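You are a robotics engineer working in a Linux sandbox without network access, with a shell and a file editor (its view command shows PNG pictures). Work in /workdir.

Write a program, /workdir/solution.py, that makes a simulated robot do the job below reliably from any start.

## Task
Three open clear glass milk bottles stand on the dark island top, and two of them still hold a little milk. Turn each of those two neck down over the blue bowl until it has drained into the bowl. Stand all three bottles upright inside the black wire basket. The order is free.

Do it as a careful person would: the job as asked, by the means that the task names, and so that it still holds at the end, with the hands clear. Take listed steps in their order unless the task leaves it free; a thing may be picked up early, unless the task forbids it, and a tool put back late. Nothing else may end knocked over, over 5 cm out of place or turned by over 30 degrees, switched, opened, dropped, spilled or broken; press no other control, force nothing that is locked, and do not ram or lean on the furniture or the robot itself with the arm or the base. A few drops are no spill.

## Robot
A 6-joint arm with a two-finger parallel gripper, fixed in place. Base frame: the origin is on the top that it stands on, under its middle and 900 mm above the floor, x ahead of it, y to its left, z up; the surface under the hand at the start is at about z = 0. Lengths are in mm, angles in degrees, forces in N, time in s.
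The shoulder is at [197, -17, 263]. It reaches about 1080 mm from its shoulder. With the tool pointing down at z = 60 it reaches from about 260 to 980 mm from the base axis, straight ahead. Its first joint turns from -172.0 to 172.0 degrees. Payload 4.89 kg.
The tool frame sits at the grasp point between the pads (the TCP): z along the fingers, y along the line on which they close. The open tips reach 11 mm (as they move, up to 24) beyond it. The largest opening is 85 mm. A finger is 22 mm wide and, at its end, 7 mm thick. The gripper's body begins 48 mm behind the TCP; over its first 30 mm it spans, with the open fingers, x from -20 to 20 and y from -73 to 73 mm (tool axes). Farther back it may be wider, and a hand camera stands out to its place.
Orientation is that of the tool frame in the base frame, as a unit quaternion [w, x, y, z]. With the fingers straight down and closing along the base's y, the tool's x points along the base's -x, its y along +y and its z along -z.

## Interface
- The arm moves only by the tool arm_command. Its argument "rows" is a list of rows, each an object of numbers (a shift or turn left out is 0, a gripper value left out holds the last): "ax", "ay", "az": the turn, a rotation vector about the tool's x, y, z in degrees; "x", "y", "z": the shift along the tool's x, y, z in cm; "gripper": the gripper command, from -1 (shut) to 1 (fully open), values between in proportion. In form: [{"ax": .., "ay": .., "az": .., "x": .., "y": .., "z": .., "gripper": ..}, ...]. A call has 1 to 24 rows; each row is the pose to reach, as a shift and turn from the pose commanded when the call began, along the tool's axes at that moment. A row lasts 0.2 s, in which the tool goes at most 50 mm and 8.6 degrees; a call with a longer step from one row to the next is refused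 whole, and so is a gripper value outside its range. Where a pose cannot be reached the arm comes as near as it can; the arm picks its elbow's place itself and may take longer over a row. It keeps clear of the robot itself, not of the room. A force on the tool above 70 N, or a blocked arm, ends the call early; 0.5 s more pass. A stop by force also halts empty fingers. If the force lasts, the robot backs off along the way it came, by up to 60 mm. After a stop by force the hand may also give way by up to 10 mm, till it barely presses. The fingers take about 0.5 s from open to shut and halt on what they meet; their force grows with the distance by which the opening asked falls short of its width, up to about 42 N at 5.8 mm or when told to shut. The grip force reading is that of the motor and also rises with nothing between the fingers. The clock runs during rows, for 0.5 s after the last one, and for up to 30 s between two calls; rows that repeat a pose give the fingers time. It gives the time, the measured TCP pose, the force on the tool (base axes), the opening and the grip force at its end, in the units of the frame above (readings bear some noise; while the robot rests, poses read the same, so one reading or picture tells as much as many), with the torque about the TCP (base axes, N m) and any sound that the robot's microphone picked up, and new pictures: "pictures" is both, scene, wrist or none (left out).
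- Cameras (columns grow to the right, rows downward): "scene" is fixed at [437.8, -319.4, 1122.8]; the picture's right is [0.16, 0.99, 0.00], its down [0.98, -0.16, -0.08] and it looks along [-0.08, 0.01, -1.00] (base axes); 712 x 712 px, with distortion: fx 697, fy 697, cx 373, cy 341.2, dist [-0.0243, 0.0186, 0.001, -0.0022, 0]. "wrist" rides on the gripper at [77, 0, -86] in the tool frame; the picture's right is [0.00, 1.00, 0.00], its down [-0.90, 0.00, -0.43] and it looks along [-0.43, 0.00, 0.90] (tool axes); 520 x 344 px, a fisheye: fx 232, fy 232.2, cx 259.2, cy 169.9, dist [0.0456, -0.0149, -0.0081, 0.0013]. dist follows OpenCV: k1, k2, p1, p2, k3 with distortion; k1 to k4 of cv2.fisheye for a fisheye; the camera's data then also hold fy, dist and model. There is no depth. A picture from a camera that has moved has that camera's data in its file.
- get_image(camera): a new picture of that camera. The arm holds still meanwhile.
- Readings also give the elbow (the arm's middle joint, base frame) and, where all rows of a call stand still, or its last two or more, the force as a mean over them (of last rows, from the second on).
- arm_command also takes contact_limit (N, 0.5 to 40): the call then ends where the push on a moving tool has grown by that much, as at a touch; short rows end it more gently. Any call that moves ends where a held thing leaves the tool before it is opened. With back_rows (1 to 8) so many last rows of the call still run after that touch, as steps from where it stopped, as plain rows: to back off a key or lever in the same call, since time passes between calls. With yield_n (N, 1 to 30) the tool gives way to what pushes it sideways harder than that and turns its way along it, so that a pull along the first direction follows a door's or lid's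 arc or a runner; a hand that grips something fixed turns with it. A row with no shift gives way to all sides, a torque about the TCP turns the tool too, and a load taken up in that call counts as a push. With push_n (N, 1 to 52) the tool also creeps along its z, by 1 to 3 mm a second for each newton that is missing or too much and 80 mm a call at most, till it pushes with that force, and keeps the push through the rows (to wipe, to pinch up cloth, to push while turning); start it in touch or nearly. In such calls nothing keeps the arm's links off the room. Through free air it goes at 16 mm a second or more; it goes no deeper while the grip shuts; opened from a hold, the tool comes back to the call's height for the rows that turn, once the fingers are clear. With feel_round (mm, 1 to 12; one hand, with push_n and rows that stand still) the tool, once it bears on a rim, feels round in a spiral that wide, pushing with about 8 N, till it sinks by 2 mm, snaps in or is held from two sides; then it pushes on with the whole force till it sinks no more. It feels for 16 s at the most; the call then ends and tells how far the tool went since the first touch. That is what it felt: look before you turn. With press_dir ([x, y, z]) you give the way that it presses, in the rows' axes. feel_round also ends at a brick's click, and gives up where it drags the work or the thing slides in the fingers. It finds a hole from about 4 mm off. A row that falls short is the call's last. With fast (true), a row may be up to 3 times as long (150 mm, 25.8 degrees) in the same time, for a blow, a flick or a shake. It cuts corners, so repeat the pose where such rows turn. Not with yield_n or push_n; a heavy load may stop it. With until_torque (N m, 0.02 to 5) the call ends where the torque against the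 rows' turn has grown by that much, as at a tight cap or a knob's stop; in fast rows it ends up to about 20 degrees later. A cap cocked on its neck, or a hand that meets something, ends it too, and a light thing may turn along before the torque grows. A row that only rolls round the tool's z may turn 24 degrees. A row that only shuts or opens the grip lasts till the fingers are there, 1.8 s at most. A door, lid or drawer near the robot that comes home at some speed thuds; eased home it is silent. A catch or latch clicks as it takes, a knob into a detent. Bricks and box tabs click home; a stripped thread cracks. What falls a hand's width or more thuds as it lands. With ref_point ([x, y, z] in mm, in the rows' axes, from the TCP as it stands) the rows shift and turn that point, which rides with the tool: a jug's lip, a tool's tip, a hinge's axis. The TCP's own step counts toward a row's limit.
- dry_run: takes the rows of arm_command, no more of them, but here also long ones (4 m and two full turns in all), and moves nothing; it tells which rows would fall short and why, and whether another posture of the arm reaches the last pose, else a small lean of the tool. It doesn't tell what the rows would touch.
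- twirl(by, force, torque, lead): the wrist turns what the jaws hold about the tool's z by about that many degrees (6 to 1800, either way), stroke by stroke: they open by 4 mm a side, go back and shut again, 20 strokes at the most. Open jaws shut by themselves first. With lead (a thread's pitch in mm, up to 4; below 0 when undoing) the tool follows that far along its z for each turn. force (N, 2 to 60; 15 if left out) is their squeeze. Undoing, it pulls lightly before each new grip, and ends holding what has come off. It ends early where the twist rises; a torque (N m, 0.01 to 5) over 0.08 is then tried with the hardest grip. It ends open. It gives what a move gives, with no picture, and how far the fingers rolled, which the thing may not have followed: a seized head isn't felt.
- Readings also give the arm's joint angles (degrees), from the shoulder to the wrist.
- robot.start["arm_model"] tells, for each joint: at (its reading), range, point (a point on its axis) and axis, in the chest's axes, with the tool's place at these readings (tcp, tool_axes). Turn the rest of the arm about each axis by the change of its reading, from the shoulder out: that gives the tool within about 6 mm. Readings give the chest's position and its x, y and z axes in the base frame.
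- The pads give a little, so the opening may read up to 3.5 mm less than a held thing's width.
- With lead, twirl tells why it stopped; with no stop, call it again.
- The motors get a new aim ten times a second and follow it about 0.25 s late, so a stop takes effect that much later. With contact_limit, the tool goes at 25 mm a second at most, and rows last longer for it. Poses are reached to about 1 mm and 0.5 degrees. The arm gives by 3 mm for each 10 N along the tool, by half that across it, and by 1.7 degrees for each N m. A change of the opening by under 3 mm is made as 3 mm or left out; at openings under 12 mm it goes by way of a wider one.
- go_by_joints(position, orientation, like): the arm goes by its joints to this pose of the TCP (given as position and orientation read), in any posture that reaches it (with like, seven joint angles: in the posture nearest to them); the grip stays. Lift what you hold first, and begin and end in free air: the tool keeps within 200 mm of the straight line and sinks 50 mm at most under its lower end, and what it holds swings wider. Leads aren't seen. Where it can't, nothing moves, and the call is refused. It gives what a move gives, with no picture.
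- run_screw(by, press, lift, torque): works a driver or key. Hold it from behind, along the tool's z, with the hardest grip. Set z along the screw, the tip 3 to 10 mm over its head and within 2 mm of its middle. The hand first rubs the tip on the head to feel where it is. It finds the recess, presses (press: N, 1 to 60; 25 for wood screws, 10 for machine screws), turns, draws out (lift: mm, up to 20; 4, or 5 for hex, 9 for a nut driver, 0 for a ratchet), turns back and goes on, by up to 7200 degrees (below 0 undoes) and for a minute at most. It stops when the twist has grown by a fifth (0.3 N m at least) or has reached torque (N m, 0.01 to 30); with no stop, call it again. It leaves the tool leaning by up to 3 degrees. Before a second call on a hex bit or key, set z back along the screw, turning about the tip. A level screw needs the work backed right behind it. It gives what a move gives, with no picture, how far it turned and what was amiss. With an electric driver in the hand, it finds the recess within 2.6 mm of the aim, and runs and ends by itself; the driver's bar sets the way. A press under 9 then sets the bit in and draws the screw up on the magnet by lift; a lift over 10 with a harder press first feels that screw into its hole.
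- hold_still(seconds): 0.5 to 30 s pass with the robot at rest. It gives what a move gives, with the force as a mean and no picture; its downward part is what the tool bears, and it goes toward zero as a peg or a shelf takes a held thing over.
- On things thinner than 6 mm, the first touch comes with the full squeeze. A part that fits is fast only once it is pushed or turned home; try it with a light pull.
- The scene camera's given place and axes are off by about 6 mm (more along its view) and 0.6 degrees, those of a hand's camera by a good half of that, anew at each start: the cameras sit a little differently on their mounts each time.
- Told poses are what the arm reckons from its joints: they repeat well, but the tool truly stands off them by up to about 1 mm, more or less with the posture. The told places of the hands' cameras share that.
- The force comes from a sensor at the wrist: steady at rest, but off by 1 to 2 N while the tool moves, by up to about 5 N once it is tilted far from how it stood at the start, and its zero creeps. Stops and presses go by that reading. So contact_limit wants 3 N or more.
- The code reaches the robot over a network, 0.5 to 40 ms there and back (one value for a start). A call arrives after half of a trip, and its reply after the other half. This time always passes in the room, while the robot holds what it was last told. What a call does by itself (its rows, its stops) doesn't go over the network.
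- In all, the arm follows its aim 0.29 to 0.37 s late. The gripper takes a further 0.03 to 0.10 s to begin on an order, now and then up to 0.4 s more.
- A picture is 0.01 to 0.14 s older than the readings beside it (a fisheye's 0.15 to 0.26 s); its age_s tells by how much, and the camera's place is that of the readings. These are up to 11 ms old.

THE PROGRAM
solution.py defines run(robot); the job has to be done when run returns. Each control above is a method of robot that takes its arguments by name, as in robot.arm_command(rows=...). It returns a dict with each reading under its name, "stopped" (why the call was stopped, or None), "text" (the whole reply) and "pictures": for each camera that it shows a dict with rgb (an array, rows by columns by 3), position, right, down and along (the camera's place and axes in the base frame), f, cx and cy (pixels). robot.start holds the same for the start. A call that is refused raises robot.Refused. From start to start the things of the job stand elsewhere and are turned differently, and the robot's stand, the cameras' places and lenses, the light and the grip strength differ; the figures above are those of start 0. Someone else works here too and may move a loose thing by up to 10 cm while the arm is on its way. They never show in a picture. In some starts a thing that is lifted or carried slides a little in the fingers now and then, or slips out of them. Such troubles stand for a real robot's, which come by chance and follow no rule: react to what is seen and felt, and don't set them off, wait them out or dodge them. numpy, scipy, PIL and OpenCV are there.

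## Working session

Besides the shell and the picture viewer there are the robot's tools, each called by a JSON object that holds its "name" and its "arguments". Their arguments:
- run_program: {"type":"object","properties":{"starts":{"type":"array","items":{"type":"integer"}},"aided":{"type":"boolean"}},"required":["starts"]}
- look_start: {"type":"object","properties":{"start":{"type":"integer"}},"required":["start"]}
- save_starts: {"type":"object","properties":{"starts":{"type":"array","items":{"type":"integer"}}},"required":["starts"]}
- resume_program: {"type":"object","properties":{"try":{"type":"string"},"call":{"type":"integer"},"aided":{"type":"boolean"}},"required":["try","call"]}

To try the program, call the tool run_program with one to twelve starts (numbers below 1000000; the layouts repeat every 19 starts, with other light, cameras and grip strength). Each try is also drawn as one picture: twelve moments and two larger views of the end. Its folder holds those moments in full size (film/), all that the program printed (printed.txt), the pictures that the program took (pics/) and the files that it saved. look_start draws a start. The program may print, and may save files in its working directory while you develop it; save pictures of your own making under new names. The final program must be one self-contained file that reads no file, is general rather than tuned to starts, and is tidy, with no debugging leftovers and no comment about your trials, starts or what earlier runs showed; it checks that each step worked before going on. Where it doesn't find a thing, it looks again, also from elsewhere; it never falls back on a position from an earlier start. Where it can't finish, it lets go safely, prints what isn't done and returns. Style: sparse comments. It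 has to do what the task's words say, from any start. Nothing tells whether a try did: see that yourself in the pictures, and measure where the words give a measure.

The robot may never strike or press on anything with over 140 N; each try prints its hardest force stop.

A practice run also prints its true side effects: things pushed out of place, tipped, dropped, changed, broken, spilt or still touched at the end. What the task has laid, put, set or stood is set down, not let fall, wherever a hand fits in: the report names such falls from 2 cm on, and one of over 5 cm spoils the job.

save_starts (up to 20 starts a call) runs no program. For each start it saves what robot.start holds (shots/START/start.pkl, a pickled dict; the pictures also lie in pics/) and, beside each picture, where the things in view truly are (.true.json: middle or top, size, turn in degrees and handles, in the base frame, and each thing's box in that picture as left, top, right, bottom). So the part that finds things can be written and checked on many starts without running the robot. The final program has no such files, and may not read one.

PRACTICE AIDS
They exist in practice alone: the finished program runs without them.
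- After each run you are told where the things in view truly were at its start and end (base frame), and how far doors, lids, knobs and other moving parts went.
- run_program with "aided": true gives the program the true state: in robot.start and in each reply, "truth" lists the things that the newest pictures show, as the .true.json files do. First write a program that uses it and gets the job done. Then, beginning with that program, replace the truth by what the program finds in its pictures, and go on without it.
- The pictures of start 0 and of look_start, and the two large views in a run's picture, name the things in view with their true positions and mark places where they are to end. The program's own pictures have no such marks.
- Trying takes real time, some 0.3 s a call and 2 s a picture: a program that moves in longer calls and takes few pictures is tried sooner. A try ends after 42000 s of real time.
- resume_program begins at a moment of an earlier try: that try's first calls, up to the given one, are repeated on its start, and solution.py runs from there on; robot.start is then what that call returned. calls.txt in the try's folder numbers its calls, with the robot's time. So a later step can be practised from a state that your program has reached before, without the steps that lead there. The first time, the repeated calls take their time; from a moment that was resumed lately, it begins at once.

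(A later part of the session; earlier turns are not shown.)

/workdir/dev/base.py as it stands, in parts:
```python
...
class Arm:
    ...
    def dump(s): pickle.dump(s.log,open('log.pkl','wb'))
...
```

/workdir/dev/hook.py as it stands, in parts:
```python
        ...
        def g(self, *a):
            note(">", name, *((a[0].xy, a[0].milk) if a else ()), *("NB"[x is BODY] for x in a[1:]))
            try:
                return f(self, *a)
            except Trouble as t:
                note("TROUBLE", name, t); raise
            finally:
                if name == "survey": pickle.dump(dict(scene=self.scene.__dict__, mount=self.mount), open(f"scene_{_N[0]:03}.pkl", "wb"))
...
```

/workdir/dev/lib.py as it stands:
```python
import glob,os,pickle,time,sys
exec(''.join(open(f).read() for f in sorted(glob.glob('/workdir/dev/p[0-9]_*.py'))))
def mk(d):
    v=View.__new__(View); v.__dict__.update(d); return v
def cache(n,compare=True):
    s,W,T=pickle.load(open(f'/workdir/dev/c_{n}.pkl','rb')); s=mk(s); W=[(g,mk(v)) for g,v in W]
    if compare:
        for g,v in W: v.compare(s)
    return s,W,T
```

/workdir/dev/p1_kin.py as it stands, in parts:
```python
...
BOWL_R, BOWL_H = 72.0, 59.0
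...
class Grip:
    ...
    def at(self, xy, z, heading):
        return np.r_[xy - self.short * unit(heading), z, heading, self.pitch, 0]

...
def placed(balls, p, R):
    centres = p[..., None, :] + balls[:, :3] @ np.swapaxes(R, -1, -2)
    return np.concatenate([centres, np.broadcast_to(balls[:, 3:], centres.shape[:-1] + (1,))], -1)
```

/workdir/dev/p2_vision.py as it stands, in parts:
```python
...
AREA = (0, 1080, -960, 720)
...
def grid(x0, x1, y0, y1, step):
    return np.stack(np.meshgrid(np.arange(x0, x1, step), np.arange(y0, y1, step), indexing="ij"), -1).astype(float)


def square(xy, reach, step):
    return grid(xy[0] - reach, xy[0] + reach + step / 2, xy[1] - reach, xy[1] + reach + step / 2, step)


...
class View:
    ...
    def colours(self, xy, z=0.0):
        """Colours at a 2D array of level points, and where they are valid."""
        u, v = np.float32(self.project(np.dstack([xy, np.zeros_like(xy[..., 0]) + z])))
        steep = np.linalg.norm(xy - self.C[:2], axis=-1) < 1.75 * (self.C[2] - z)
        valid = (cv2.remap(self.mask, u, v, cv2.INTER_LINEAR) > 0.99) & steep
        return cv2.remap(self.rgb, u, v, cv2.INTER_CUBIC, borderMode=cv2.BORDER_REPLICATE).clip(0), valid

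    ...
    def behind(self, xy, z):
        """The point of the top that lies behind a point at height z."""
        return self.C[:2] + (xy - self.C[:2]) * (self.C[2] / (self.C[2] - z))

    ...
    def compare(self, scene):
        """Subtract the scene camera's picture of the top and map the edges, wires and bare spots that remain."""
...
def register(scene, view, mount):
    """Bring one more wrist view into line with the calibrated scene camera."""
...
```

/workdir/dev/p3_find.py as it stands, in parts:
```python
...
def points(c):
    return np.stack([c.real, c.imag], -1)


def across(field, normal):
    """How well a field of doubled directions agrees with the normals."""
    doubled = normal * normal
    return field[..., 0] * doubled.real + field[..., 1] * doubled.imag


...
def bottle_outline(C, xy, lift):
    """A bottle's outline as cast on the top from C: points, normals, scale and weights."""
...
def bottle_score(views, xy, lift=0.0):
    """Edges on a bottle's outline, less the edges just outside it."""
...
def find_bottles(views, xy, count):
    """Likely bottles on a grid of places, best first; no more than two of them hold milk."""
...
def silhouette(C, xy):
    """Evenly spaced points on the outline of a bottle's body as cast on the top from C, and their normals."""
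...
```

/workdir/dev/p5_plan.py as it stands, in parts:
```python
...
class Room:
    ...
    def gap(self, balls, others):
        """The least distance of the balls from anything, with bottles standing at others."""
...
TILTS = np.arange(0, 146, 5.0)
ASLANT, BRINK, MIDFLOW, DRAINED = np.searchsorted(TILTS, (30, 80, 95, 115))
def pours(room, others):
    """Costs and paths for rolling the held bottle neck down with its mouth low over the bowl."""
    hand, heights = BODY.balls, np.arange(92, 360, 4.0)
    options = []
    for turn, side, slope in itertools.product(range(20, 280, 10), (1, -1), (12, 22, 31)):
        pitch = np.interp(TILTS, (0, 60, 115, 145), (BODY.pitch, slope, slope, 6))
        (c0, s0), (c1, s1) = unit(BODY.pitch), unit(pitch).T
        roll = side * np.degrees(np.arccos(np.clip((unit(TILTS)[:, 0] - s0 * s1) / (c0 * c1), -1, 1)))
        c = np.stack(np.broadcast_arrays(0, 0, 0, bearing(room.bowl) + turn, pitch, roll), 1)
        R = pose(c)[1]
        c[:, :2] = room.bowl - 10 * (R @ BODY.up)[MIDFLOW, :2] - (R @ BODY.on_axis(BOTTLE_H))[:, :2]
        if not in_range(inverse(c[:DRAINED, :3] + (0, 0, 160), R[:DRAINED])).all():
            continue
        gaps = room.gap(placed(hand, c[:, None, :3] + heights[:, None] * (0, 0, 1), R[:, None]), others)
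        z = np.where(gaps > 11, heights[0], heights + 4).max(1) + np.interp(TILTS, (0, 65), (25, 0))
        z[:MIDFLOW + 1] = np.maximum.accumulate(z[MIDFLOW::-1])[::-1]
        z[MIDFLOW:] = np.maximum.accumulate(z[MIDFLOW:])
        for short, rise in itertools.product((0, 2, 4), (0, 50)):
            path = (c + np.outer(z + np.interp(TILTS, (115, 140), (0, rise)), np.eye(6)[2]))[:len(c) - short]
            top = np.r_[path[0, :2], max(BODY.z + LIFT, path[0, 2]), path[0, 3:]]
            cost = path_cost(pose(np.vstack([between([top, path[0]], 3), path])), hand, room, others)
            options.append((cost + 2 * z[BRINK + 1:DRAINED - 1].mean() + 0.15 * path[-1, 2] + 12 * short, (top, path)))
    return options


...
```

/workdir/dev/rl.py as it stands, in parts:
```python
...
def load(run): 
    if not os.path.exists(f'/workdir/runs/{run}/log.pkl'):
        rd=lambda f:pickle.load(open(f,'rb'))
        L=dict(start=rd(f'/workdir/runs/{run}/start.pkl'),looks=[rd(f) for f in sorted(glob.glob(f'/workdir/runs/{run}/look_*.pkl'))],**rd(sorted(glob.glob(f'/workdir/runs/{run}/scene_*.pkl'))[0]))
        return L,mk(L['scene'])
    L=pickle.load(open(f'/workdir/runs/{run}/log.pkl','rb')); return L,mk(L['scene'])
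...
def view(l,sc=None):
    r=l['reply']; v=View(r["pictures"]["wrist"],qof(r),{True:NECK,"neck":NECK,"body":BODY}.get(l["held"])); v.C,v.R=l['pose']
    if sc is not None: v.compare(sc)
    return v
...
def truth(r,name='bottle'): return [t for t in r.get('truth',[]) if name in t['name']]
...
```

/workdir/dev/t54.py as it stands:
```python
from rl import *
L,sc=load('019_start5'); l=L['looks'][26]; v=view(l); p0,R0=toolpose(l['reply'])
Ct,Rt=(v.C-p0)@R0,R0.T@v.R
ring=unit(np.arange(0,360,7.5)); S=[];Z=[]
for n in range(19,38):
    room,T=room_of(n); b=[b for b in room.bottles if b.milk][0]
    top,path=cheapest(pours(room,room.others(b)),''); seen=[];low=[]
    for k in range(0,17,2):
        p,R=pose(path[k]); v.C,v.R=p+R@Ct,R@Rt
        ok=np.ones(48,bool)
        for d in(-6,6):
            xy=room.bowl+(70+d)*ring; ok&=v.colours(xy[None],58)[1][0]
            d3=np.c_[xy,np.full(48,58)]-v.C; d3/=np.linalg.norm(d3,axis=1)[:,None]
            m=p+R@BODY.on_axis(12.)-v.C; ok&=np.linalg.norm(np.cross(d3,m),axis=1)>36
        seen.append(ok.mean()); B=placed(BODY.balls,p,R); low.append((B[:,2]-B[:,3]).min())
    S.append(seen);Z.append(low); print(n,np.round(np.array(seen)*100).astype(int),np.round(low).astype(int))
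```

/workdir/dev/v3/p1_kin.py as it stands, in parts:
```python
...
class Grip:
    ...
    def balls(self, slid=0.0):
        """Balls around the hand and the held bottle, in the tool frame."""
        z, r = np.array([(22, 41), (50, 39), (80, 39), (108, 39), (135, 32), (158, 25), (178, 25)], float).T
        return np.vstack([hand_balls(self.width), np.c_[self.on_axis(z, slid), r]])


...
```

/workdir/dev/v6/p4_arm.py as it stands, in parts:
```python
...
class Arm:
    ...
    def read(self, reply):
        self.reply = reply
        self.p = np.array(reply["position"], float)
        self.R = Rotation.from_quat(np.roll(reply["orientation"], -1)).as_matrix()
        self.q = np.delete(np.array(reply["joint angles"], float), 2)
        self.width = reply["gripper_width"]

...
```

```bash
cd /workdir; cat runs/020_start4/notes.txt | cut -c1-220 | head -90; echo; grep -H -E "FAKE (bowl|late)|aslant|preflow|moved bowl|TROUBLE drain" runs/020_*/notes.txt | cut -c6-200
```

```text
-1 0 > survey
11 68 bowl found [ 419.  -195.5] 0.577
11 68 basket found [ 324.5 -660.    -0.5] 0.093
11 68 found 12 [(0.29, array([ 428., -399.]), 'M'), (0.26, array([568.5, -67.5]), 'M'), (0.2, array([ 590.5, -180.5]), ''), (0.13, array([327.5, 182.5]), ''), (0.12, array([ 229. , -113.5]), '')]
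11 68 > pick [ 590.5 -180.5] False N
11 68 PLAN ['bowl1', 'empty1', 'late1', 'late2']
11 68 FAKE empty1 [ 590.5 -180.5] [ 581.5  -254.07]
12 91 hover shift [ 19. -25.] 0.157 False ('err', array([  9.5 , -98.07]), 0)
12 91 > search [ 581.5  -254.07] False
16 114 found 4 [(0.16, array([ 590.5 , -180.07]), ''), (0.1, array([ 586.  , -284.57]), ''), (0.08, array([ 651.  , -336.07]), ''), (0.07, array([ 558.5 , -384.57]), ''), (0.03, array([ 472.5 , -224.57]), '')]
16 116 > pick [ 590.5  -180.07] False N
16 132 SLIPPED [ 592.3 -181.2  269.8] clock: 131.5 position: [592.3, -181.2, 269.8] orientation: [-0.118, 0.393, 0.91, 0.053] ft_force: [0.4, 0.2, -0.9] moment: [0.0, 0.09, 0.0] gripper_width: 0.0 finger_force: 36.0 join
16 134 > pick [ 590.5  -180.07] False N
17 139 hover shift [ 2. -2.] 0.504 False ('err', array([ 1.5 , -1.07]), 0)
18 145 grasp shift [0.  0.5] 0.358 False ('err', array([ 1.5 , -0.57]), 0)
21 157 slide 1.423 43.2 ('true', 1.3, 1)
22 159 > stand_in_basket
23 165 basket 0.139 0.678
24 174 basket 0.148 0.604
24 186 touch set_down 7.8 40.9 [0.6, 0.0, -2.1] stopped in row 12
24 191 > pick [ 428. -399.] True B
25 206 hover shift [-2. -1.] 0.752 True ('err', array([-1.,  0.]), 0)
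26 216 grasp shift [-1.5 -1.5] 0.723 True ('err', array([-0.5, -0.5]), 0)
29 228 slide -1.0 72.7 ('true', 0.8, 0)
30 229 > drain
30 229 FAKE bowl1 [ 419.  -195.5] [ 451.82 -168.82]
31 242 aslant 0.008 0.417 (array([ 413.82, -192.82]), 0.5384615384615384)
31 242 moved bowl [ 451.82 -168.82] [ 413.82 -192.82] [416.0, -195.0, 30.0]
31 245 > drain
31 245 FAKE late1 [ 413.82 -192.82] [ 487.56 -172.73]
33 263 preflow 0.035 0.542
33 263 aslant 0.035 0.542 (array([ 418.06, -182.73]), 0.3491935729980469)
33 269 TROUBLE drain the bowl is not where it was
33 269 > clear_hand
33 270 > set_aside
34 288 touch set_down 2.2 70.7 [2.4, -1.1, -5.7] stopped in row 12
34 295 > survey
46 370 bowl found [ 488. -180.] 0.582
46 370 basket found [ 325.  -660.    -0.5] 0.077
46 370 found 12 [(0.3, array([568.5, -68. ]), 'M'), (0.25, array([ 428. , -398.5]), 'M'), (0.14, array([663., -81.]), ''), (0.14, array([ 390. , -676.5]), ''), (0.11, array([ 594.5, -527. ]), '')]
46 370 > pick [ 428.  -398.5] True B
47 401 hover shift [-2. -1.] 0.756 True ('err', array([-1. , -0.5]), 0)
48 411 grasp shift [-1.5 -0.5] 0.726 True ('err', array([-0.5,  0. ]), 0)
51 423 slide -1.0 70.4 ('true', 0.8, 0)
52 424 > drain
52 424 FAKE late2 [ 488. -180.] [ 471.94 -145.45]
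54 442 preflow 0.065 0.542
54 442 aslant 0.065 0.542 (array([ 492.44, -177.95]), 0.6759055533060213)
54 442 moved bowl [ 471.94 -145.45] [ 492.44 -177.95] [492.0, -179.0, 30.0]
54 448 > drain
55 459 aslant 0.518 0.458 (array([ 493.44, -176.45]), 0.5326802870806526)
56 465 preflow 0.536 0.625
56 493 > set_aside
57 510 touch set_down 0.8 69.1 [2.9, -1.3, -4.1] stopped in row 12
57 516 > pick [ 428.  -398.5] False N
58 523 hover shift [-0.5  0.5] 0.784 False ('err', array([0.5, 0. ]), 0)
59 529 grasp shift [ 0.  -1.5] 0.671 False ('err', array([ 0.5, -1.5]), 0)
62 541 slide -2.269 43.9 ('true', -0.6, 0)
63 543 > stand_in_basket
64 548 basket 0.111 0.979
65 557 basket 0.146 0.677
65 569 touch set_down 8.7 43.6 [0.7, -0.4, -2.9] stopped in row 12
65 573 > pick [568.5 -68. ] True N
66 585 hover shift [-1.5  2.5] 0.75 True ('err', array([-1. ,  0.5]), 0)
67 591 grasp shift [-2.5  2. ] 0.661 True ('err', array([-2.,  0.]), 0)
70 603 slide 0.192 41.9 ('true', -0.4, 0)
71 605 > set_aside
72 623 touch set_down 0.0 41.9 [0.5, 0.1, -2.7] stopped in row 13
72 628 > pick [ 616.5 -180. ] True B
73 638 hover shift [-2.5  2.5] 0.776 True ('err', array([-1. , -0.5]), 0)
74 649 grasp shift [0. 0.] 0.778 True ('err', array([-1. , -0.5]), 0)
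77 660 slide -1.0 70.0 ('true', 0.3, 0)
78 662 > drain
79 674 aslant 0.518 0.479 (array([ 492.44, -173.95]), 0.58116820199149)
80 679 preflow 0.413 0.646
80 707 > set_aside
81 725 touch set_down 1.0 68.0 [2.4, -0.9, -3.7] stopped in row 12
81 731 > pick [ 614.  -193.5] False N
82 738 hover shift [3.5 0.5] 0.639 False ('err', array([ 1.5, -1. ]), 0)
83 744 grasp shift [-1.  1.] 0.696 False ('err', array([0.5, 0. ]), 0)
83 748 SLIPPED [ 618.2 -193.9  248.3] clock: 747.9 position: [618.2, -193.9, 248.3] orientation: [-0.12, 0.397, 0.908, 0.054] ft_force: [-0.3, 0.4, -0.7] moment: [-0.05, 0.01, -0.02] gripper_width: 0.0 finger_force: 34.9
83 751 > pick [ 617.5 -193. ] False N
84 756 hover shift [-4.5 -2.5] 0.645 False ('err', array([ 1. , -1.5]), 0)
85 762 grasp shift [-1.  1.] 0.63 False ('err', array([ 0. , -0.5]), 0)
88 774 slide 16.923 40.3 ('true', 5.4, 0)
88 787 touch set_down 5.9 40.3 [0.1, -0.3, -2.6] stopped in row 10
88 792 > pick [ 613.  -195.5] False N
89 796 hover shift [-0.5 -0.5] 0.613 False ('err', array([ 1.5, -1. ]), 0)
90 802 grasp shift [-1.   0.5] 0.712 False ('err', array([ 0.5, -0.5]), 0)
93 814 slide 0.423 40.9 ('true', -0.9, 0)

020_start10/notes.txt:86 635 aslant 0.584 0.417 (array([392., 101.]), 0.5728881359100342)
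020_start10/notes.txt:87 640 preflow 0.557 0.333
020_start10/notes.txt:102 784 FAKE late2 [390.5  99. ] [369.54  16.28]
020_start10/notes.txt:104 806 preflow -0.02 0.312
020_start10/notes.txt:104 806 aslant -0.02 0.312 (array([326.54,  83.78]), 0.00947179396947225)
020_start10/notes.txt:104 811 TROUBLE drain the bowl is not where it was
020_start10/notes.txt:105 813 moved bowl [369.54  16.28] [389.54 103.78] [390.0, 100.0, 30.0]
020_start10/notes.txt:124 974 aslant 0.585 0.417 (array([390.5, 100.5]), 0.5942398309707642)
020_start10/notes.txt:125 980 preflow 0.566 0.333
020_start13/notes.txt:26 196 aslant 0.527 0.396 (array([366.,  51.]), 0.5278246479649698)
020_start13/notes.txt:27 202 preflow 0.487 0.354
020_start13/notes.txt:87 686 FAKE bowl2 [367.  49.] [359.72 -21.77]
020_start13/notes.txt:88 702 aslant 0.03 0.396 (array([364.72,  52.23]), 0.6229092734200614)
020_start13/notes.txt:88 702 moved bowl [359.72 -21.77] [364.72  52.23] [367.0, 50.0, 30.0]
020_start13/notes.txt:89 716 aslant 0.481 0.396 (array([368.72,  52.73]), 0.45348948817099294)
020_start13/notes.txt:90 722 preflow 0.493 0.354
020_start15/notes.txt:45 333 FAKE bowl1 [389.5  49. ] [417.93  20.3 ]
020_start15/notes.txt:46 345 aslant 0.054 0.438 (array([389.93,  51.3 ]), 0.5859603881835938)
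020_start15/notes.txt:46 345 moved bowl [417.93  20.3 ] [389.93  51.3 ] [390.0, 50.0, 30.0]
020_start15/notes.txt:47 359 aslant 0.565 0.417 (array([389.93,  50.8 ]), 0.5655636787414551)
020_start15/notes.txt:48 365 preflow 0.518 0.312
020_start15/notes.txt:66 536 FAKE bowl2 [389.93  51.3 ] [363.37 -33.01]
020_start15/notes.txt:67 552 aslant -0.009 0.438 (array([386.37,  48.99]), 0.4109420013427734)
020_start15/notes.txt:67 552 moved bowl [363.37 -33.01] [386.37  48.99] [390.0, 50.0, 30.0]
020_start15/notes.txt:68 567 aslant 0.538 0.417 (array([390.37,  50.99]), 0.5796110091670867)
020_start15/notes.txt:69 572 preflow 0.483 0.312
020_start16/notes.txt:32 273 aslant 0.611 0.479 (array([398.5, 134. ]), 0.611636585659451)
020_start16/notes.txt:33 279 preflow 0.63 0.5
020_start16/notes.txt:74 644 FAKE bowl2 [400.5 133. ] [466.77 176.23]
020_start16/notes.txt:75 659 aslant 0.049 0.479 (array([400.77, 134.73]), 0.6070645044720362)
020_start16/notes.txt:75 659 moved bowl [466.77 176.23] [400.77 134.73] [400.0, 136.0, 30.0]
020_start16/notes.txt:76 675 aslant 0.618 0.479 (array([399.27, 134.23]), 0.6012205396379743)
020_start16/notes.txt:77 680 preflow 0.639 0.5
020_start17/notes.txt:31 252 aslant 0.547 0.438 (array([390. ,   1.5]), 0.5607989918101918)
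020_start17/notes.txt:32 257 preflow 0.569 0.333
020_start17/notes.txt:94 776 aslant 0.497 0.396 (array([388.5,   1.5]), 0.5029057589444247)
020_start17/notes.txt:95 782 preflow 0.541 0.333
020_start18/notes.txt:45 356 FAKE late1 [395.  152.5] [456.13 145.32]
020_start18/notes.txt:47 375 preflow 0.061 0.521
020_start18/notes.txt:47 375 aslant 0.061 0.521 (array([397.13, 153.82]), 0.5539525788405846)
020_start18/notes.txt:47 375 moved bowl [456.13 145.32] [397.13 153.82] [394.0, 156.0, 30.0]
020_start18/notes.txt:48 392 aslant 0.365 0.417 (array([391.13, 156.82]), 0.6664130952623155)
020_start18/notes.txt:48 392 moved bowl [397.13 153.82] [391.13 156.82] [394.0, 156.0, 30.0]
020_start18/notes.txt:49 407 aslant 0.539 0.438 (array([392.13, 158.82]), 0.5720776915550232)
020_start18/notes.txt:50 412 preflow 0.587 0.479
020_start18/notes.txt:52 472 moved bowl [391.13 156.82] [394.63 148.82] [394.0, 156.0, 30.0]
020_start18/notes.txt:66 567 FAKE bowl2 [394.63 148.82] [435.14 144.04]
020_start18/notes.txt:67 580 aslant 0.063 0.521 (array([393.14, 157.54]), 0.7436473244114926)
020_start18/notes.txt:67 580 moved bowl [435.14 144.04] [393.14 157.54] [394.0, 156.0, 30.0]
020_start18/notes.txt:67 584 FAKE late2 [393.14 157.54] [438.06 107.71]
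020_start18/notes.txt:69 604 preflow -0.008 0.542
020_start18/notes.txt:69 604 aslant -0.008 0.542 (array([395.56, 158.21]), 0.6530898338140443)
020_start18/notes.txt:69 604 moved bowl [438.06 107.71] [395.56 158.21] [394.0, 156.0, 30.0]
020_start18/notes.txt:70 624 aslant 0.571 0.417 (array([391.06, 154.71]), 0.6042436711928424)
020_start18/notes.txt:71 630 preflow 0.657 0.479
020_start4/notes.txt:30 229 FAKE bowl1 [ 419.  -195.5] [ 451.82 -168.82]
020_start4/notes.txt:31 242 aslant 0.008 0.417 (array([ 413.82, -192.82]), 0.5384615384615384)
020_start4/notes.txt:31 242 moved bowl [ 451.82 -168.82] [ 413.82 -192.82] [416.0, -195.0, 30.0]
020_start4/notes.txt:31 245 FAKE late1 [ 413.82 -192.82] [ 487.56 -172.73]
020_start4/notes.txt:33 263 preflow 0.035 0.542
020_start4/notes.txt:33 263 aslant 0.035 0.542 (array([ 418.06, -182.73]), 0.3491935729980469)
020_start4/notes.txt:33 269 TROUBLE drain the bowl is not where it was
020_start4/notes.txt:52 424 FAKE late2 [ 488. -180.] [ 471.94 -145.45]
020_start4/notes.txt:54 442 preflow 0.065 0.542
020_start4/notes.txt:54 442 aslant 0.065 0.542 (array([ 492.44, -177.95]), 0.6759055533060213)
020_start4/notes.txt:54 442 moved bowl [ 471.94 -145.45] [ 492.44 -177.95] [492.0, -179.0, 30.0]
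020_start4/notes.txt:55 459 aslant 0.518 0.458 (array([ 493.44, -176.45]), 0.5326802870806526)
020_start4/notes.txt:56 465 preflow 0.536 0.625
020_start4/notes.txt:79 674 aslant 0.518 0.479 (array([ 492.44, -173.95]), 0.58116820199149)
020_start4/notes.txt:80 679 preflow 0.413 0.646
020_start9/notes.txt:49 377 FAKE late1 [390.  47.] [344.89 -23.62]
020_start9/notes.txt:51 397 preflow -0.022 0.729
020_start9/notes.txt:51 397 aslant -0.022 0.729 (array([390.39,  52.38]), 0.6387795209884644)
020_start9/notes.txt:51 397 moved bowl [344.89 -23.62] [390.39  52.38] [390.0, 50.0, 30.0]
020_start9/notes.txt:52 413 aslant 0.597 0.396 (array([389.89,  49.88]), 0.5842102766036987)
020_start9/notes.txt:53 419 preflow 0.734 0.729
020_start9/notes.txt:69 577 FAKE bowl2 [390.39  52.38] [370.07  17.29]
020_start9/notes.txt:70 590 aslant 0.024 0.438 (array([389.57,  51.79]), 0.6222278421575372)
020_start9/notes.txt:70 590 moved bowl [370.07  17.29] [389.57  51.79] [390.0, 50.0, 30.0]
020_start9/notes.txt:71 605 aslant 0.554 0.396 (array([390.07,  50.29]), 0.5675715784872731)
020_start9/notes.txt:72 610 preflow 0.668 0.729
```

View /workdir/runs/020_start4/film.png

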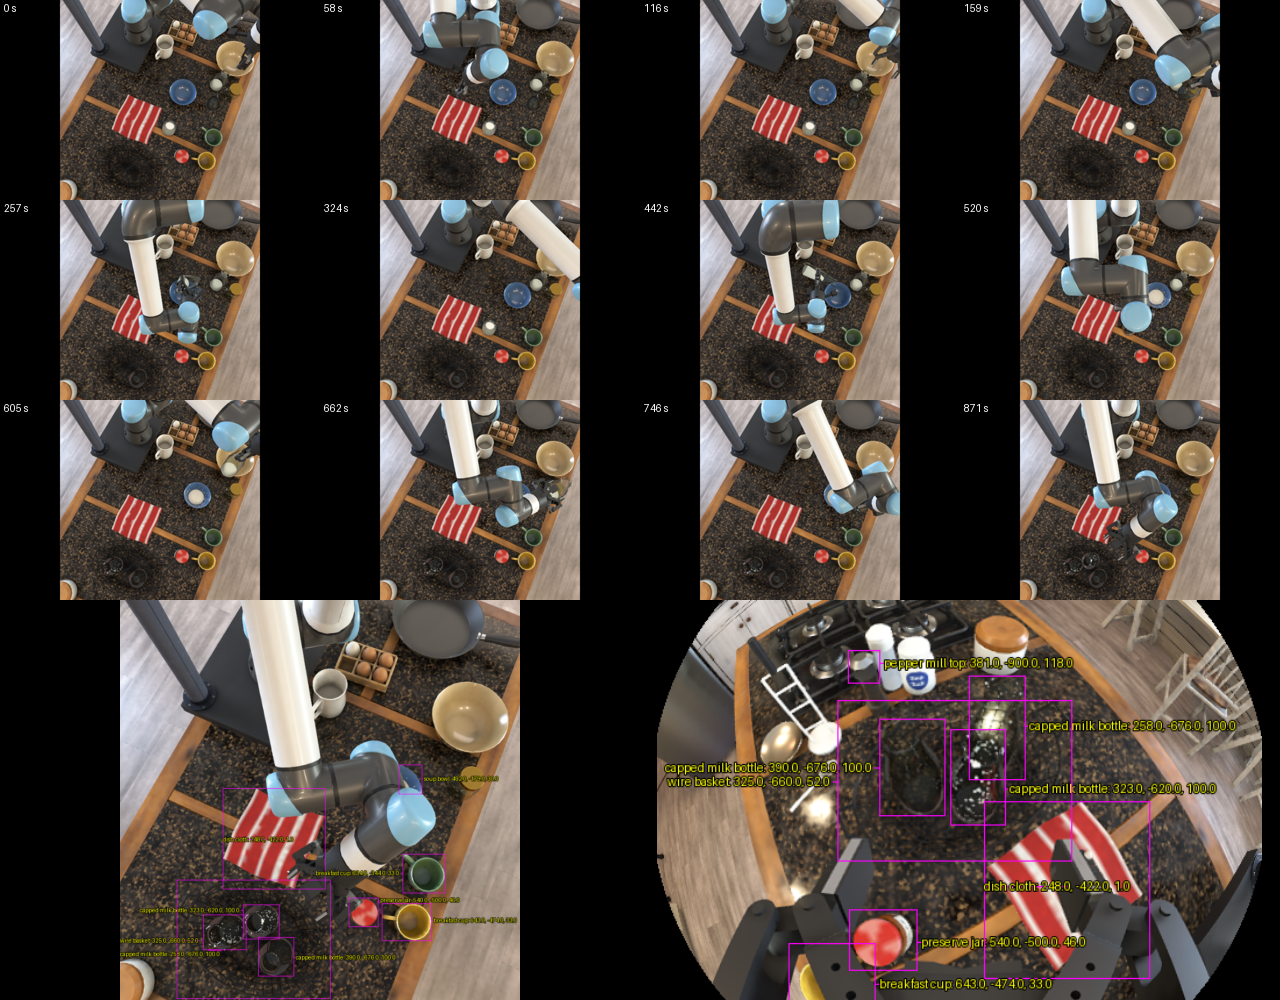

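```bash
cd /workdir; grep -H -B2 -A2 "> search" runs/020_*/notes.txt | cut -c10-230; echo; grep -h "hover" runs/020_*/notes.txt | awk '{print}' | grep False | sed -E 's/.*shift (\[[^]]*\]) ([0-9.]+).*/\2 \1/' | sort -n | head -20; grep -H -E "verify \[|SLIPPED| end " runs/020_*/notes.txt | cut -c10-200
```

```text
start13/notes.txt-28 254 FAKE drained1 [ 306.5 -210. ] [ 323.08 -151.54]
start13/notes.txt-29 260 hover shift [-27. -37.] 0.165 False ('err', array([-10.92,  20.46]), 0)
start13/notes.txt:29 260 > search [ 323.08 -151.54] False
start13/notes.txt-33 280 found 4 [(0.15, array([ 306.58, -210.54]), ''), (0.09, array([229.58, -85.04]), ''), (0.07, array([ 450.58, -182.04]), ''), (0.06, array([319.08, -39.54]), '')]
start13/notes.txt-33 282 > pick [ 306.58 -210.54] False N

start13/notes.txt-91 778 > pick [ 502. -314.] False N
start13/notes.txt-92 786 hover shift [-0.5  5.5] 0.482 False ('err', array([-0.5,  3.5]), 0)
start13/notes.txt:92 786 > search [ 502. -314.] False
start13/notes.txt-96 808 found 4 [(0.17, array([ 502.5, -312. ]), ''), (0.11, array([ 558.5, -362.5]), ''), (0.08, array([ 620., -251.]), ''), (0.07, array([ 621.5, -408.5]), ''), (-0.09, array([ 542. , -440.5]), '')]
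start13/notes.txt-96 810 > pick [ 502.5 -312. ] False N

start15/notes.txt-49 417 FAKE drained1 [348. -71.] [282.06 -58.65]
start15/notes.txt-50 423 hover shift [36.  -4.5] 0.065 False ('err', array([-30.94,   5.85]), 0)
start15/notes.txt:50 423 > search [282.06 -58.65] False
start15/notes.txt-54 444 found 4 [(0.14, array([348.56, -69.15]), ''), (0.12, array([177.56, -17.15]), ''), (0.08, array([266.06, -58.65]), ''), (0.08, array([285.56,  29.85]), '')]
start15/notes.txt-54 446 > pick [348.56 -69.15] False N

start16/notes.txt-22 178 FAKE milk1 [441. -79.] [382.03 -62.99]
start16/notes.txt-23 196 hover shift [-22.5  31.5] 0.135 False ('err', array([-81.47,  46.51]), 0)
start16/notes.txt:23 196 > search [382.03 -62.99] True
start16/notes.txt-27 219 found 4 [(0.25, array([439.53, -80.49]), 'M'), (0.11, array([277.53, -19.99]), ''), (0.08, array([349.53, -23.49]), '')]
start16/notes.txt-27 221 > pick [439.53 -80.49] True B

start16/notes.txt-34 333 FAKE drained1 [439.53 -80.49] [ 405.06 -106.3 ]
start16/notes.txt-35 339 hover shift [34. 26.] 0.494 False ('err', array([-0.94, -1.3 ]), 0)
start16/notes.txt:35 339 > search [ 405.06 -106.3 ] False
start16/notes.txt-39 361 found 4 [(0.1, array([322.06,  13.7 ]), ''), (0.1, array([441.06, -79.8 ]), ''), (0.07, array([369.56, -83.3 ]), '')]
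start16/notes.txt-39 361 TROUBLE search a bottle is not where it was

start17/notes.txt-11 72 FAKE empty1 [ 626.5 -175. ] [ 570.3  -203.34]
start17/notes.txt-12 96 hover shift [32.5 31. ] 0.138 False ('err', array([-24.2 ,   2.66]), 0)
start17/notes.txt:12 96 > search [ 570.3  -203.34] False
start17/notes.txt-16 119 found 4 [(0.33, array([ 471.3 , -321.84]), 'M'), (0.19, array([ 626.8 , -173.34]), ''), (0.08, array([ 473.8 , -207.34]), ''), (0.07, array([ 465.3 , -110.84]), ''), (0.07, array([ 590.8 , -242.34
start17/notes.txt-16 121 > pick [ 626.8  -173.34] False N

start4/notes.txt-11 68 FAKE empty1 [ 590.5 -180.5] [ 581.5  -254.07]
start4/notes.txt-12 91 hover shift [ 19. -25.] 0.157 False ('err', array([  9.5 , -98.07]), 0)
start4/notes.txt:12 91 > search [ 581.5  -254.07] False
start4/notes.txt-16 114 found 4 [(0.16, array([ 590.5 , -180.07]), ''), (0.1, array([ 586.  , -284.57]), ''), (0.08, array([ 651.  , -336.07]), ''), (0.07, array([ 558.5 , -384.57]), ''), (0.03, array([ 472.5 , -224.57]),
start4/notes.txt-16 116 > pick [ 590.5  -180.07] False N

0.065 [36.  -4.5]
0.135 [-22.5  31.5]
0.138 [32.5 31. ]
0.157 [ 19. -25.]
0.165 [-27. -37.]
0.355 [-1.  2.]
0.367 [ 1.5 -2. ]
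0.37 [ 1.5 -1.5]
0.371 [ 3.5 -0.5]
0.409 [ 0.5 -0.5]
0.424 [-1.  2.]
0.438 [ 0.  -4.5]
0.454 [ 1.  -0.5]
0.465 [2. 0.]
0.482 [-0.5  5.5]
0.49 [1.5 3.5]
0.494 [34. 26.]
0.504 [ 2. -2.]
0.507 [ 3.  -0.5]
0.51 [-0.5  0. ]
start10/notes.txt:137 1106 verify [(0.09, array([3. , 1.5]), False), (0.092, array([-1.5, -3. ]), False), (0.079, array([3., 0.]), False)]
start10/notes.txt:137 1106 end 357 MB
start13/notes.txt:105 892 verify [(0.12, array([-3., -3.]), False), (0.101, array([-4.5,  3. ]), False), (0.088, array([ 0. , -1.5]), False)]
start13/notes.txt:105 892 end 343 MB
start15/notes.txt:81 708 verify [(0.067, array([4.5, 1.5]), False), (0.099, array([ 3. , -1.5]), False), (0.081, array([-4.5,  1.5]), False)]
start15/notes.txt:81 708 end 336 MB
start16/notes.txt:112 994 verify [(0.073, array([ 1.5, -3. ]), False), (0.098, array([ 1.5, -1.5]), False), (0.077, array([ 0., -3.]), False)]
start16/notes.txt:112 994 end 416 MB
start17/notes.txt:16 136 SLIPPED [ 628.8 -175.1  244.3] clock: 136.3 position: [628.8, -175.1, 244.3] orientation: [-0.122, 0.316, 0.94, 0.041] ft_force: [1.0, 0.7, -0.9] moment: [-0.05, 0.18
start17/notes.txt:107 917 verify [(0.088, array([0., 3.]), False), (0.066, array([1.5, 3. ]), False), (0.09, array([-3. , -1.5]), False)]
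start17/notes.txt:107 917 end 370 MB
start18/notes.txt:79 740 SLIPPED [678.7  -9.7 258.8] clock: 739.6 position: [678.7, -9.7, 258.8] orientation: [-0.125, 0.246, 0.961, 0.033] ft_force: [-0.2, 0.1, 0.6] moment: [-0.01, -0.06, -
start18/notes.txt:95 860 verify [(0.085, array([ 1.5, -1.5]), False), (0.117, array([-1.5, -3. ]), False), (0.116, array([-1.5, -4.5]), False)]
start18/notes.txt:95 860 end 383 MB
start4/notes.txt:16 132 SLIPPED [ 592.3 -181.2  269.8] clock: 131.5 position: [592.3, -181.2, 269.8] orientation: [-0.118, 0.393, 0.91, 0.053] ft_force: [0.4, 0.2, -0.9] moment: [0.0, 0.09, 0
start4/notes.txt:83 748 SLIPPED [ 618.2 -193.9  248.3] clock: 747.9 position: [618.2, -193.9, 248.3] orientation: [-0.12, 0.397, 0.908, 0.054] ft_force: [-0.3, 0.4, -0.7] moment: [-0.05, 0.01
start4/notes.txt:99 871 verify [(0.121, array([-1.5, -1.5]), False), (0.1, array([3. , 1.5]), False), (0.11, array([-4.5, -1.5]), False)]
start4/notes.txt:99 871 end 340 MB
start9/notes.txt:83 731 verify [(0.064, array([ 1.5, -1.5]), False), (0.071, array([-4.5, -4.5]), False), (0.056, array([-1.5,  1.5]), False)]
start9/notes.txt:83 731 end 380 MB
```

```bash
cd /workdir/dev; python - <<'E'
def sub(f,a,b):
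    s=open(f).read(); assert s.count(a)==1,(f,a,s.count(a)); open(f,'w').write(s.replace(a,b))
sub('p5_plan.py','''        gaps = room.gap(placed(hand, c[:, None, :3] + heights[:, None] * (0, 0, 1), R[:, None]), others)
        z = np.where(gaps > 11, heights[0], heights + 4).max(1) + np.interp(TILTS, (0, 65), (25, 0))
''','''        balls = placed(hand, c[:, None, :3] + heights[:, None] * (0, 0, 1), R[:, None])
        free = room.gap(balls, others) > 11
        # Until the last look at the bowl, nothing dips below its rim.
        free[:BRINK + 1] &= (balls[:BRINK + 1, ..., 2] - hand[:, 3]).min(-1) > BOWL_H + 4
        z = np.where(free, heights[0], heights + 4).max(1) + np.interp(TILTS, (0, 65), (25, 0))
''')
E
cat >> t54.py <<'E'
    print('      z',path[10:26,2].astype(int),len(path))
E
python t54.py
```

```text
19 [19 12 29 65 58 46 62 46 38] [ 99  92  91  80  86  94 103 103  90]
      z [177 177 177 172 168 160 144 112 112 112 116 124 132 140 144 152] 30
20 [19  8 12 44 31 31 33 35 35] [99 92 87 80 75 71 68 65 64]
      z [153 147 141 132 128 124 124 108 108 108 116 120 128 136 144 152] 30
21 [19 12 31 62 56 44 58 42 35] [99 92 91 80 74 70 67 63 66]
      z [153 147 141 136 128 124 120 112 112 112 116 124 132 140 144 152] 30
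22 [19 10 10 42 31 31 31 35 33] [99 92 87 80 75 71 68 65 64]
      z [153 147 141 132 128 124 124 108 108 108 116 120 128 136 144 152] 30
23 [21 10 31 65 56 44 60 46 35] [99 92 91 80 74 70 77 87 66]
      z [153 152 152 152 152 144 120 112 112 112 116 124 132 140 144 152] 30
24 [23 10 21 48 58 52 62 48 38] [115 116 119 116 102  98  95  95  98]
      z [181 175 169 164 160 156 152 152 148 148 148 152 164 172 182 192] 30
25 [23 10 23 48 56 52 62 48 38] [109 110 113 116 114 102 103 103 110]
      z [185 183 177 172 168 168 164 160 156 152 152 160 172 176 176 176] 30
26 [21 10 29 65 54 44 60 44 35] [99 92 91 80 74 70 67 63 66]
      z [153 147 141 136 128 124 120 112 112 112 116 124 148 164 164 164] 30
27 [27 10 19 54 56 46 60 46 35] [117 118 119 100  90  86  79  79  82]
      z [169 163 153 148 144 140 136 136 136 136 152 160 168 176 186 196] 30
28 [21  8 12 40 31 29 33 35 35] [99 92 87 80 75 71 68 65 64]
      z [153 147 141 132 128 124 124 108 108 108 116 120 128 136 144 152] 30
29 [21 10 29 65 54 44 60 44 35] [99 92 91 80 74 70 67 63 66]
      z [153 147 141 136 128 124 120 112 112 112 116 124 148 164 164 164] 30
30 [19 10 27 65 56 44 60 42 35] [99 92 91 80 74 70 67 63 66]
      z [153 147 141 136 128 124 120 112 112 112 116 124 148 160 160 160] 30
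31 [21 10 31 65 60 46 62 46 35] [99 92 91 80 74 82 91 87 66]
      z [165 165 165 164 152 124 120 112 112 112 116 124 132 140 154 172] 30
32 [19 10 23 52 38 35 42 42 35] [99 92 91 80 75 71 68 64 66]
      z [153 147 141 136 128 124 120 112 112 112 116 124 132 136 144 152] 30
33 [19 12 27 54 54 56 65 50 38] [ 99  99 101 106 112 118 119 119 118]
      z [201 199 193 188 184 176 172 172 168 156 156 156 164 168 168 168] 30
34 [25 10 19 35 56 60 67 52 38] [121 122 125 128 122 130 139 135 114]
      z [213 213 213 212 200 172 168 168 164 160 160 160 168 176 176 176] 30
35 [19  8 10 40 31 31 33 35 35] [99 92 87 80 75 71 68 65 64]
      z [153 147 141 132 128 124 124 108 108 108 116 120 128 136 144 152] 30
36 [19 10 19 52 38 35 44 42 35] [99 92 91 80 75 71 68 64 66]
      z [153 147 141 136 128 124 120 112 112 112 116 132 144 152 152 152] 30
37 [19 12 31 62 56 44 58 42 35] [99 92 91 80 74 70 67 63 66]
      z [153 147 141 136 128 124 120 112 112 112 116 124 132 140 154 172] 30
```

```bash
cd /workdir/dev; grep -h " found 1[0-9] " ../runs/020_*/notes.txt | sed -E 's/array//g; s/ +/ /g' | cut -c1-200; cat > t55.py <<'E'
from rl import *
run,i=sys.argv[1],int(sys.argv[2])
L,sc=load(run); looks=L['looks']
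ref=[l['ref'] for l in looks[:i+1] if l.get('ref')][-1]; sc.rgb,sc.mask=np.float32(ref[0]),np.float32(ref[1])
V=[view(l,sc) for l in looks[i+1:i+5]]; xy=looks[i]['room']
t=np.array([float(a) for a in sys.argv[3:5]]); ims=[]
for v in V:
    c=v.behind(t,90); g=np.float32(square(c,200,1))
    rgb,valid=v.colours(g); rgb=np.uint8(np.clip((rgb/255)**.6*255,0,255))
    e=v.at(v.edges,g); m=np.uint8(np.clip(np.hypot(e[...,0],e[...,1])*255,0,255)); m=np.dstack([m]*3); m[e[...,2]<=0]=(0,0,90)
    for q in points(bottle_outline(v.C,t[None],0)[0])[0]:
        cv2.circle(m,tuple(int(a) for a in (q-g[0,0])[::-1]),1,(255,0,0),-1)
    print(bottle_score([v],t[None])); ims.append(np.vstack([rgb,m]))
cv2.imwrite('a.png',np.hstack(ims)[...,::-1])
E
python t55.py 020_start16 35 441 -79
```

```text
11 68 found 12 [(0.4, ([ 420. , -143.5]), 'M'), (0.35, ([ 480. , -282.5]), 'M'), (0.21, ([530.5, -80.5]), ''), (0.14, ([342.5, 287.5]), ''), (0.13, ([ 476.5, -478.5]), '')]
31 218 found 12 [(0.36, ([ 480. , -280.5]), 'M'), (0.36, ([ 420. , -142.5]), 'M'), (0.3, ([498.5, -16.5]), ''), (0.16, ([327., 240.]), ''), (0.12, ([150., 134.]), '')]
51 366 found 12 [(0.36, ([ 420.5, -143.5]), 'M'), (0.35, ([ 479. , -282.5]), 'M'), (0.24, ([503.5, -19.5]), ''), (0.14, ([273.5, 231. ]), ''), (0.11, ([ 376.5, -777.5]), '')]
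71 512 found 12 [(0.41, ([ 420.5, -144. ]), 'M'), (0.35, ([ 480. , -282.5]), 'M'), (0.25, ([506. , -21.5]), ''), (0.15, ([344. , 290.5]), ''), (0.13, ([ 471. , -479.5]), '')]
117 914 found 12 [(0.33, ([ 436., -265.]), 'M'), (0.16, ([326.5, 239.5]), ''), (0.13, ([ 391. , -577.5]), ''), (0.12, ([ 258., -574.]), ''), (0.12, ([150. , 134.5]), '')]
11 70 found 12 [(0.35, ([ 501. , -314.5]), 'M'), (0.33, ([ 306.5, -210. ]), 'M'), (0.25, ([ 530.5, -129.5]), ''), (0.11, ([244.5, 281.5]), ''), (0.1, ([274. , -14.5]), '')]
51 414 found 12 [(0.3, ([ 502., -315.]), 'M'), (0.17, ([ 306., -212.]), ''), (0.12, ([ 389.5, -631.5]), ''), (0.12, ([239., 239.]), ''), (0.11, ([281. , 8.5]), '')]
53 440 found 14 [(0.3, ([ 502., -315.]), 'M'), (0.17, ([ 306., -212.]), ''), (0.12, ([ 389.5, -631.5]), ''), (0.12, ([325., 184.]), ''), (0.12, ([205. , 239.5]), '')]
73 579 found 12 [(0.3, ([ 502., -314.]), 'M'), (0.19, ([ 306. , -210.5]), ''), (0.14, ([ 389.5, -629.5]), ''), (0.13, ([324., 180.]), ''), (0.13, ([216.5, 169.5]), '')]
11 71 found 12 [(0.32, ([ 488. , -248.5]), 'M'), (0.31, ([348., -71.]), 'M'), (0.26, ([484.5, -70. ]), ''), (0.13, ([301., 88.]), ''), (0.11, ([ 589.5, -499.5]), '')]
31 222 found 12 [(0.33, ([ 489.5, -246.5]), 'M'), (0.33, ([348., -71.]), 'M'), (0.28, ([484.5, -69.5]), ''), (0.13, ([ 640.5, -300. ]), ''), (0.13, ([327.5, 192. ]), '')]
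14 104 found 15 [(0.34, ([441., -79.]), 'M'), (0.29, ([711., -58.]), 'M'), (0.26, ([703., 235.]), ''), (0.15, ([1078.5, -425. ]), ''), (0.11, ([1005., -484.]), '')]
54 468 found 15 [(0.27, ([711. , -58.5]), 'M'), (0.16, ([440.5, -81. ]), ''), (0.14, ([1079. , -424.5]), ''), (0.13, ([ 859. , -313.5]), ''), (0.12, ([1004., -482.]), '')]
101 906 found 15 [(0.23, ([710.5, -55. ]), ''), (0.14, ([1078.5, -425.5]), ''), (0.13, ([ 768.5, -403.5]), ''), (0.13, ([ 858., -313.]), ''), (0.13, ([1052.5, -339. ]), '')]
11 72 found 12 [(0.42, ([ 371.5, -164.5]), 'M'), (0.32, ([ 470.5, -321.5]), 'M'), (0.26, ([ 626.5, -175. ]), ''), (0.11, ([318., 191.]), ''), (0.11, ([144.5, 32.5]), '')]
53 446 found 12 [(0.34, ([ 471.5, -322. ]), 'M'), (0.26, ([ 376. , -163.5]), ''), (0.15, ([ 389.5, -672. ]), ''), (0.11, ([348.5, 296. ]), ''), (0.11, ([ 234. , -114.5]), '')]
73 596 found 12 [(0.33, ([ 471. , -322.5]), 'M'), (0.23, ([ 378.5, -165.5]), ''), (0.17, ([ 390., -673.]), ''), (0.11, ([252. , 193.5]), ''), (0.11, ([190. , -52.5]), '')]
11 71 found 12 [(0.34, ([678., -12.]), 'M'), (0.33, ([ 381. , -154.5]), 'M'), (0.25, ([609.5, 161. ]), ''), (0.11, ([ 3. , -287.5]), ''), (0.1, ([ 856. , -500.5]), '')]
31 238 found 12 [(0.33, ([ 380. , -154.5]), 'M'), (0.31, ([678.5, -11.5]), 'M'), (0.25, ([562. , 144.5]), ''), (0.11, ([900. , -44.5]), ''), (0.11, ([296.5, 116. ]), '')]
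11 68 found 12 [(0.29, ([ 428., -399.]), 'M'), (0.26, ([568.5, -67.5]), 'M'), (0.2, ([ 590.5, -180.5]), ''), (0.13, ([327.5, 182.5]), ''), (0.12, ([ 229. , -113.5]), '')]
46 370 found 12 [(0.3, ([568.5, -68. ]), 'M'), (0.25, ([ 428. , -398.5]), 'M'), (0.14, ([663., -81.]), ''), (0.14, ([ 390. , -676.5]), ''), (0.11, ([ 594.5, -527. ]), '')]
11 68 found 12 [(0.3, ([ 419.5, -322.5]), 'M'), (0.26, ([548.5, -46. ]), 'M'), (0.19, ([ 634., -162.]), ''), (0.12, ([ 140.5, -695. ]), ''), (0.1, ([ 639. , -391.5]), '')]
33 248 found 14 [(0.32, ([ 420. , -323.5]), 'M'), (0.28, ([549. , -45.5]), 'M'), (0.2, ([ 554.5, -132. ]), ''), (0.14, ([327., 181.]), ''), (0.12, ([207.5, 226. ]), '')]
35 271 found 16 [(0.31, ([ 420. , -323.5]), 'M'), (0.28, ([549. , -45.5]), 'M'), (0.19, ([ 554.5, -132. ]), ''), (0.13, ([328., 178.]), ''), (0.12, ([ 602., -404.]), '')]
[0.]
[0.1]
[0.]
[0.1]
```

View /workdir/dev/a.png

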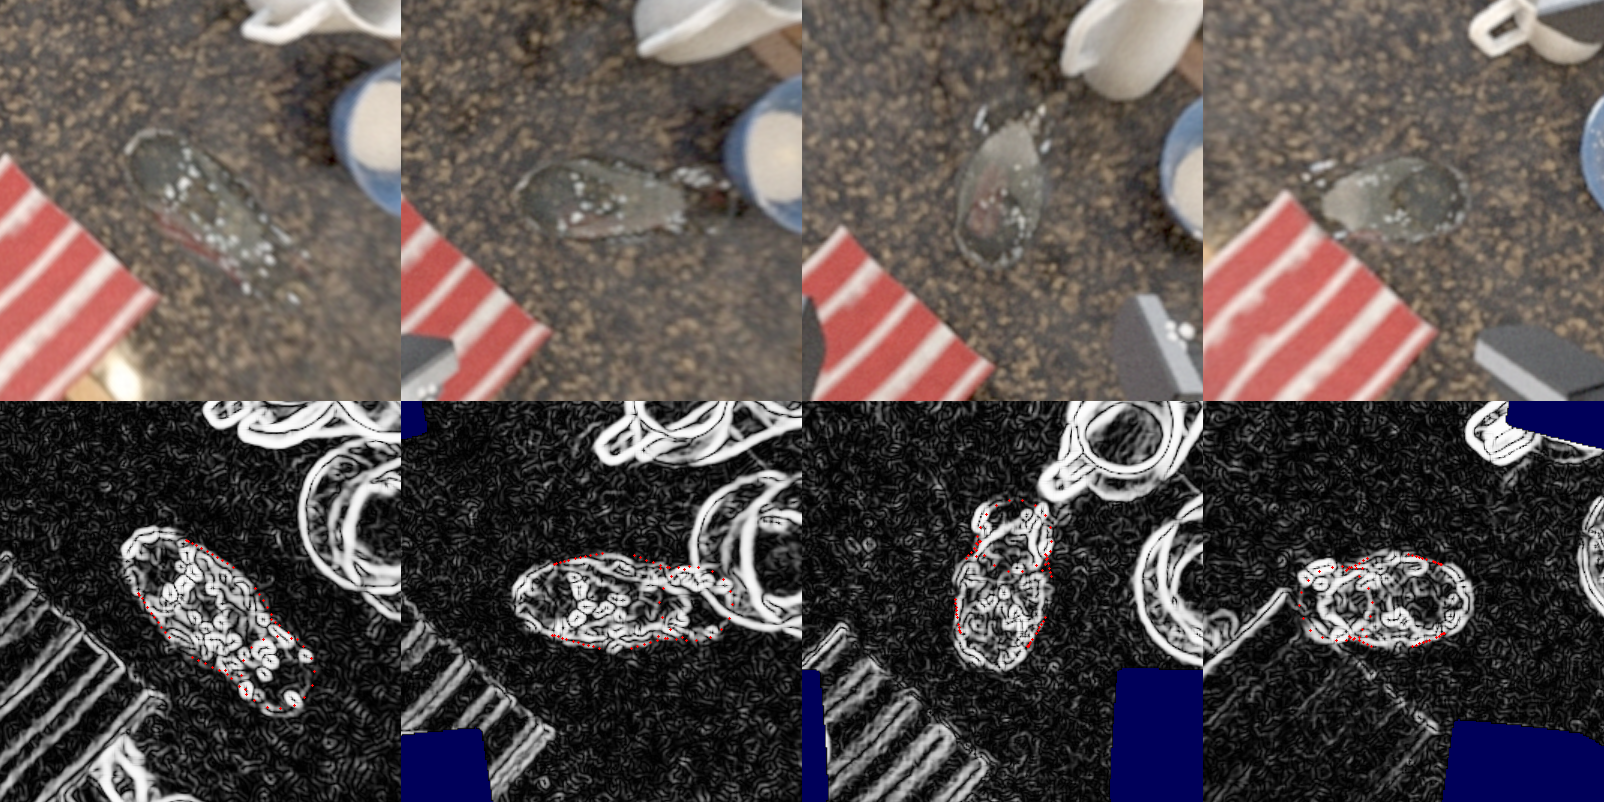

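```bash
cd /workdir/dev; cat > t56.py <<'E'
"""candidates of all logged surveys and searches with several scores"""
from rl import *
import re
def pooled(views,xy,near):
    tot=cnt=0
    for view in views:
        if np.linalg.norm(xy-view.C[:2])>near: continue
        cast,normal=silhouette(view.C,xy[None])
        on,off=(view.at(view.edges,points(cast+gap*normal)) for gap in(0,4))
        w=on[...,2]*off[...,2]; c=across(on,normal)+np.hypot(on[...,0],on[...,1])-2*np.hypot(off[...,0],off[...,1])
        tot+=(c*w).sum(); cnt+=w.sum()
    return tot/(cnt+50)
out=[]
for run in sys.argv[2:]:
    L,sc=load(run); looks=L['looks']; tags=[l['tag'] for l in looks]
    groups=[]; i=0
    while i<len(tags):
        j=i
        while j<len(tags) and tags[j]==tags[i]: j+=1
        if tags[i] in('look_over','search','verify'):
            while tags[i]=='look_over' and j<len(tags) and tags[j]=='survey': j+=1
            groups.append((tags[i],i,j))
        i=j
    for tag,i,j in groups:
        ref=[l['ref'] for l in looks[:j] if l.get('ref')][-1]; sc.rgb,sc.mask=np.float32(ref[0]),np.float32(ref[1])
        V=[view(l) for l in looks[i:j]]
        if i==0:
            for v in V: register(sc,v,L['mount'])
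        for v in V: v.compare(sc)
        T=np.unique([t['centre'][:2] for l in looks[max(i-1,0):j] for t in truth(l['reply'])],axis=0)
        if not len(T): continue
        area=grid(*AREA,4) if tag=='look_over' else square(np.mean([v.C[:2] for v in V],0),200,4)
        for b in find_bottles(V,area,16 if tag=='look_over' else 10):
            bk=looks[j-1]['room'] and looks[j-1]['room']['basket']
            out.append((run,tag,i,b.xy,b.milk,b.score,np.linalg.norm(T-b.xy,axis=1).min(),bk is not None and np.linalg.norm(bk[:2]-b.xy)<110,[pooled(V,b.xy,n) for n in(300,420,560)]))
    del L,looks
pickle.dump(out,open(sys.argv[1],'wb'))
E
cd ../runs; A=$(ls -d 020_*); B=$(ls -d 019_*); cd ../dev; export OMP_NUM_THREADS=1; (python t56.py ca.pkl $A > o1.txt 2>&1 &) ; time python t56.py cb.pkl $B; sleep 60; cat o1.txt; ls -la ca.pkl cb.pkl
```

```text
-rw-r--r-- 1 agent agent 55718 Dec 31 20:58 ca.pkl
-rw-r--r-- 1 agent agent 49861 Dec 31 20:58 cb.pkl
real	2m9.460s
user	2m4.582s
sys	0m1.887s
```

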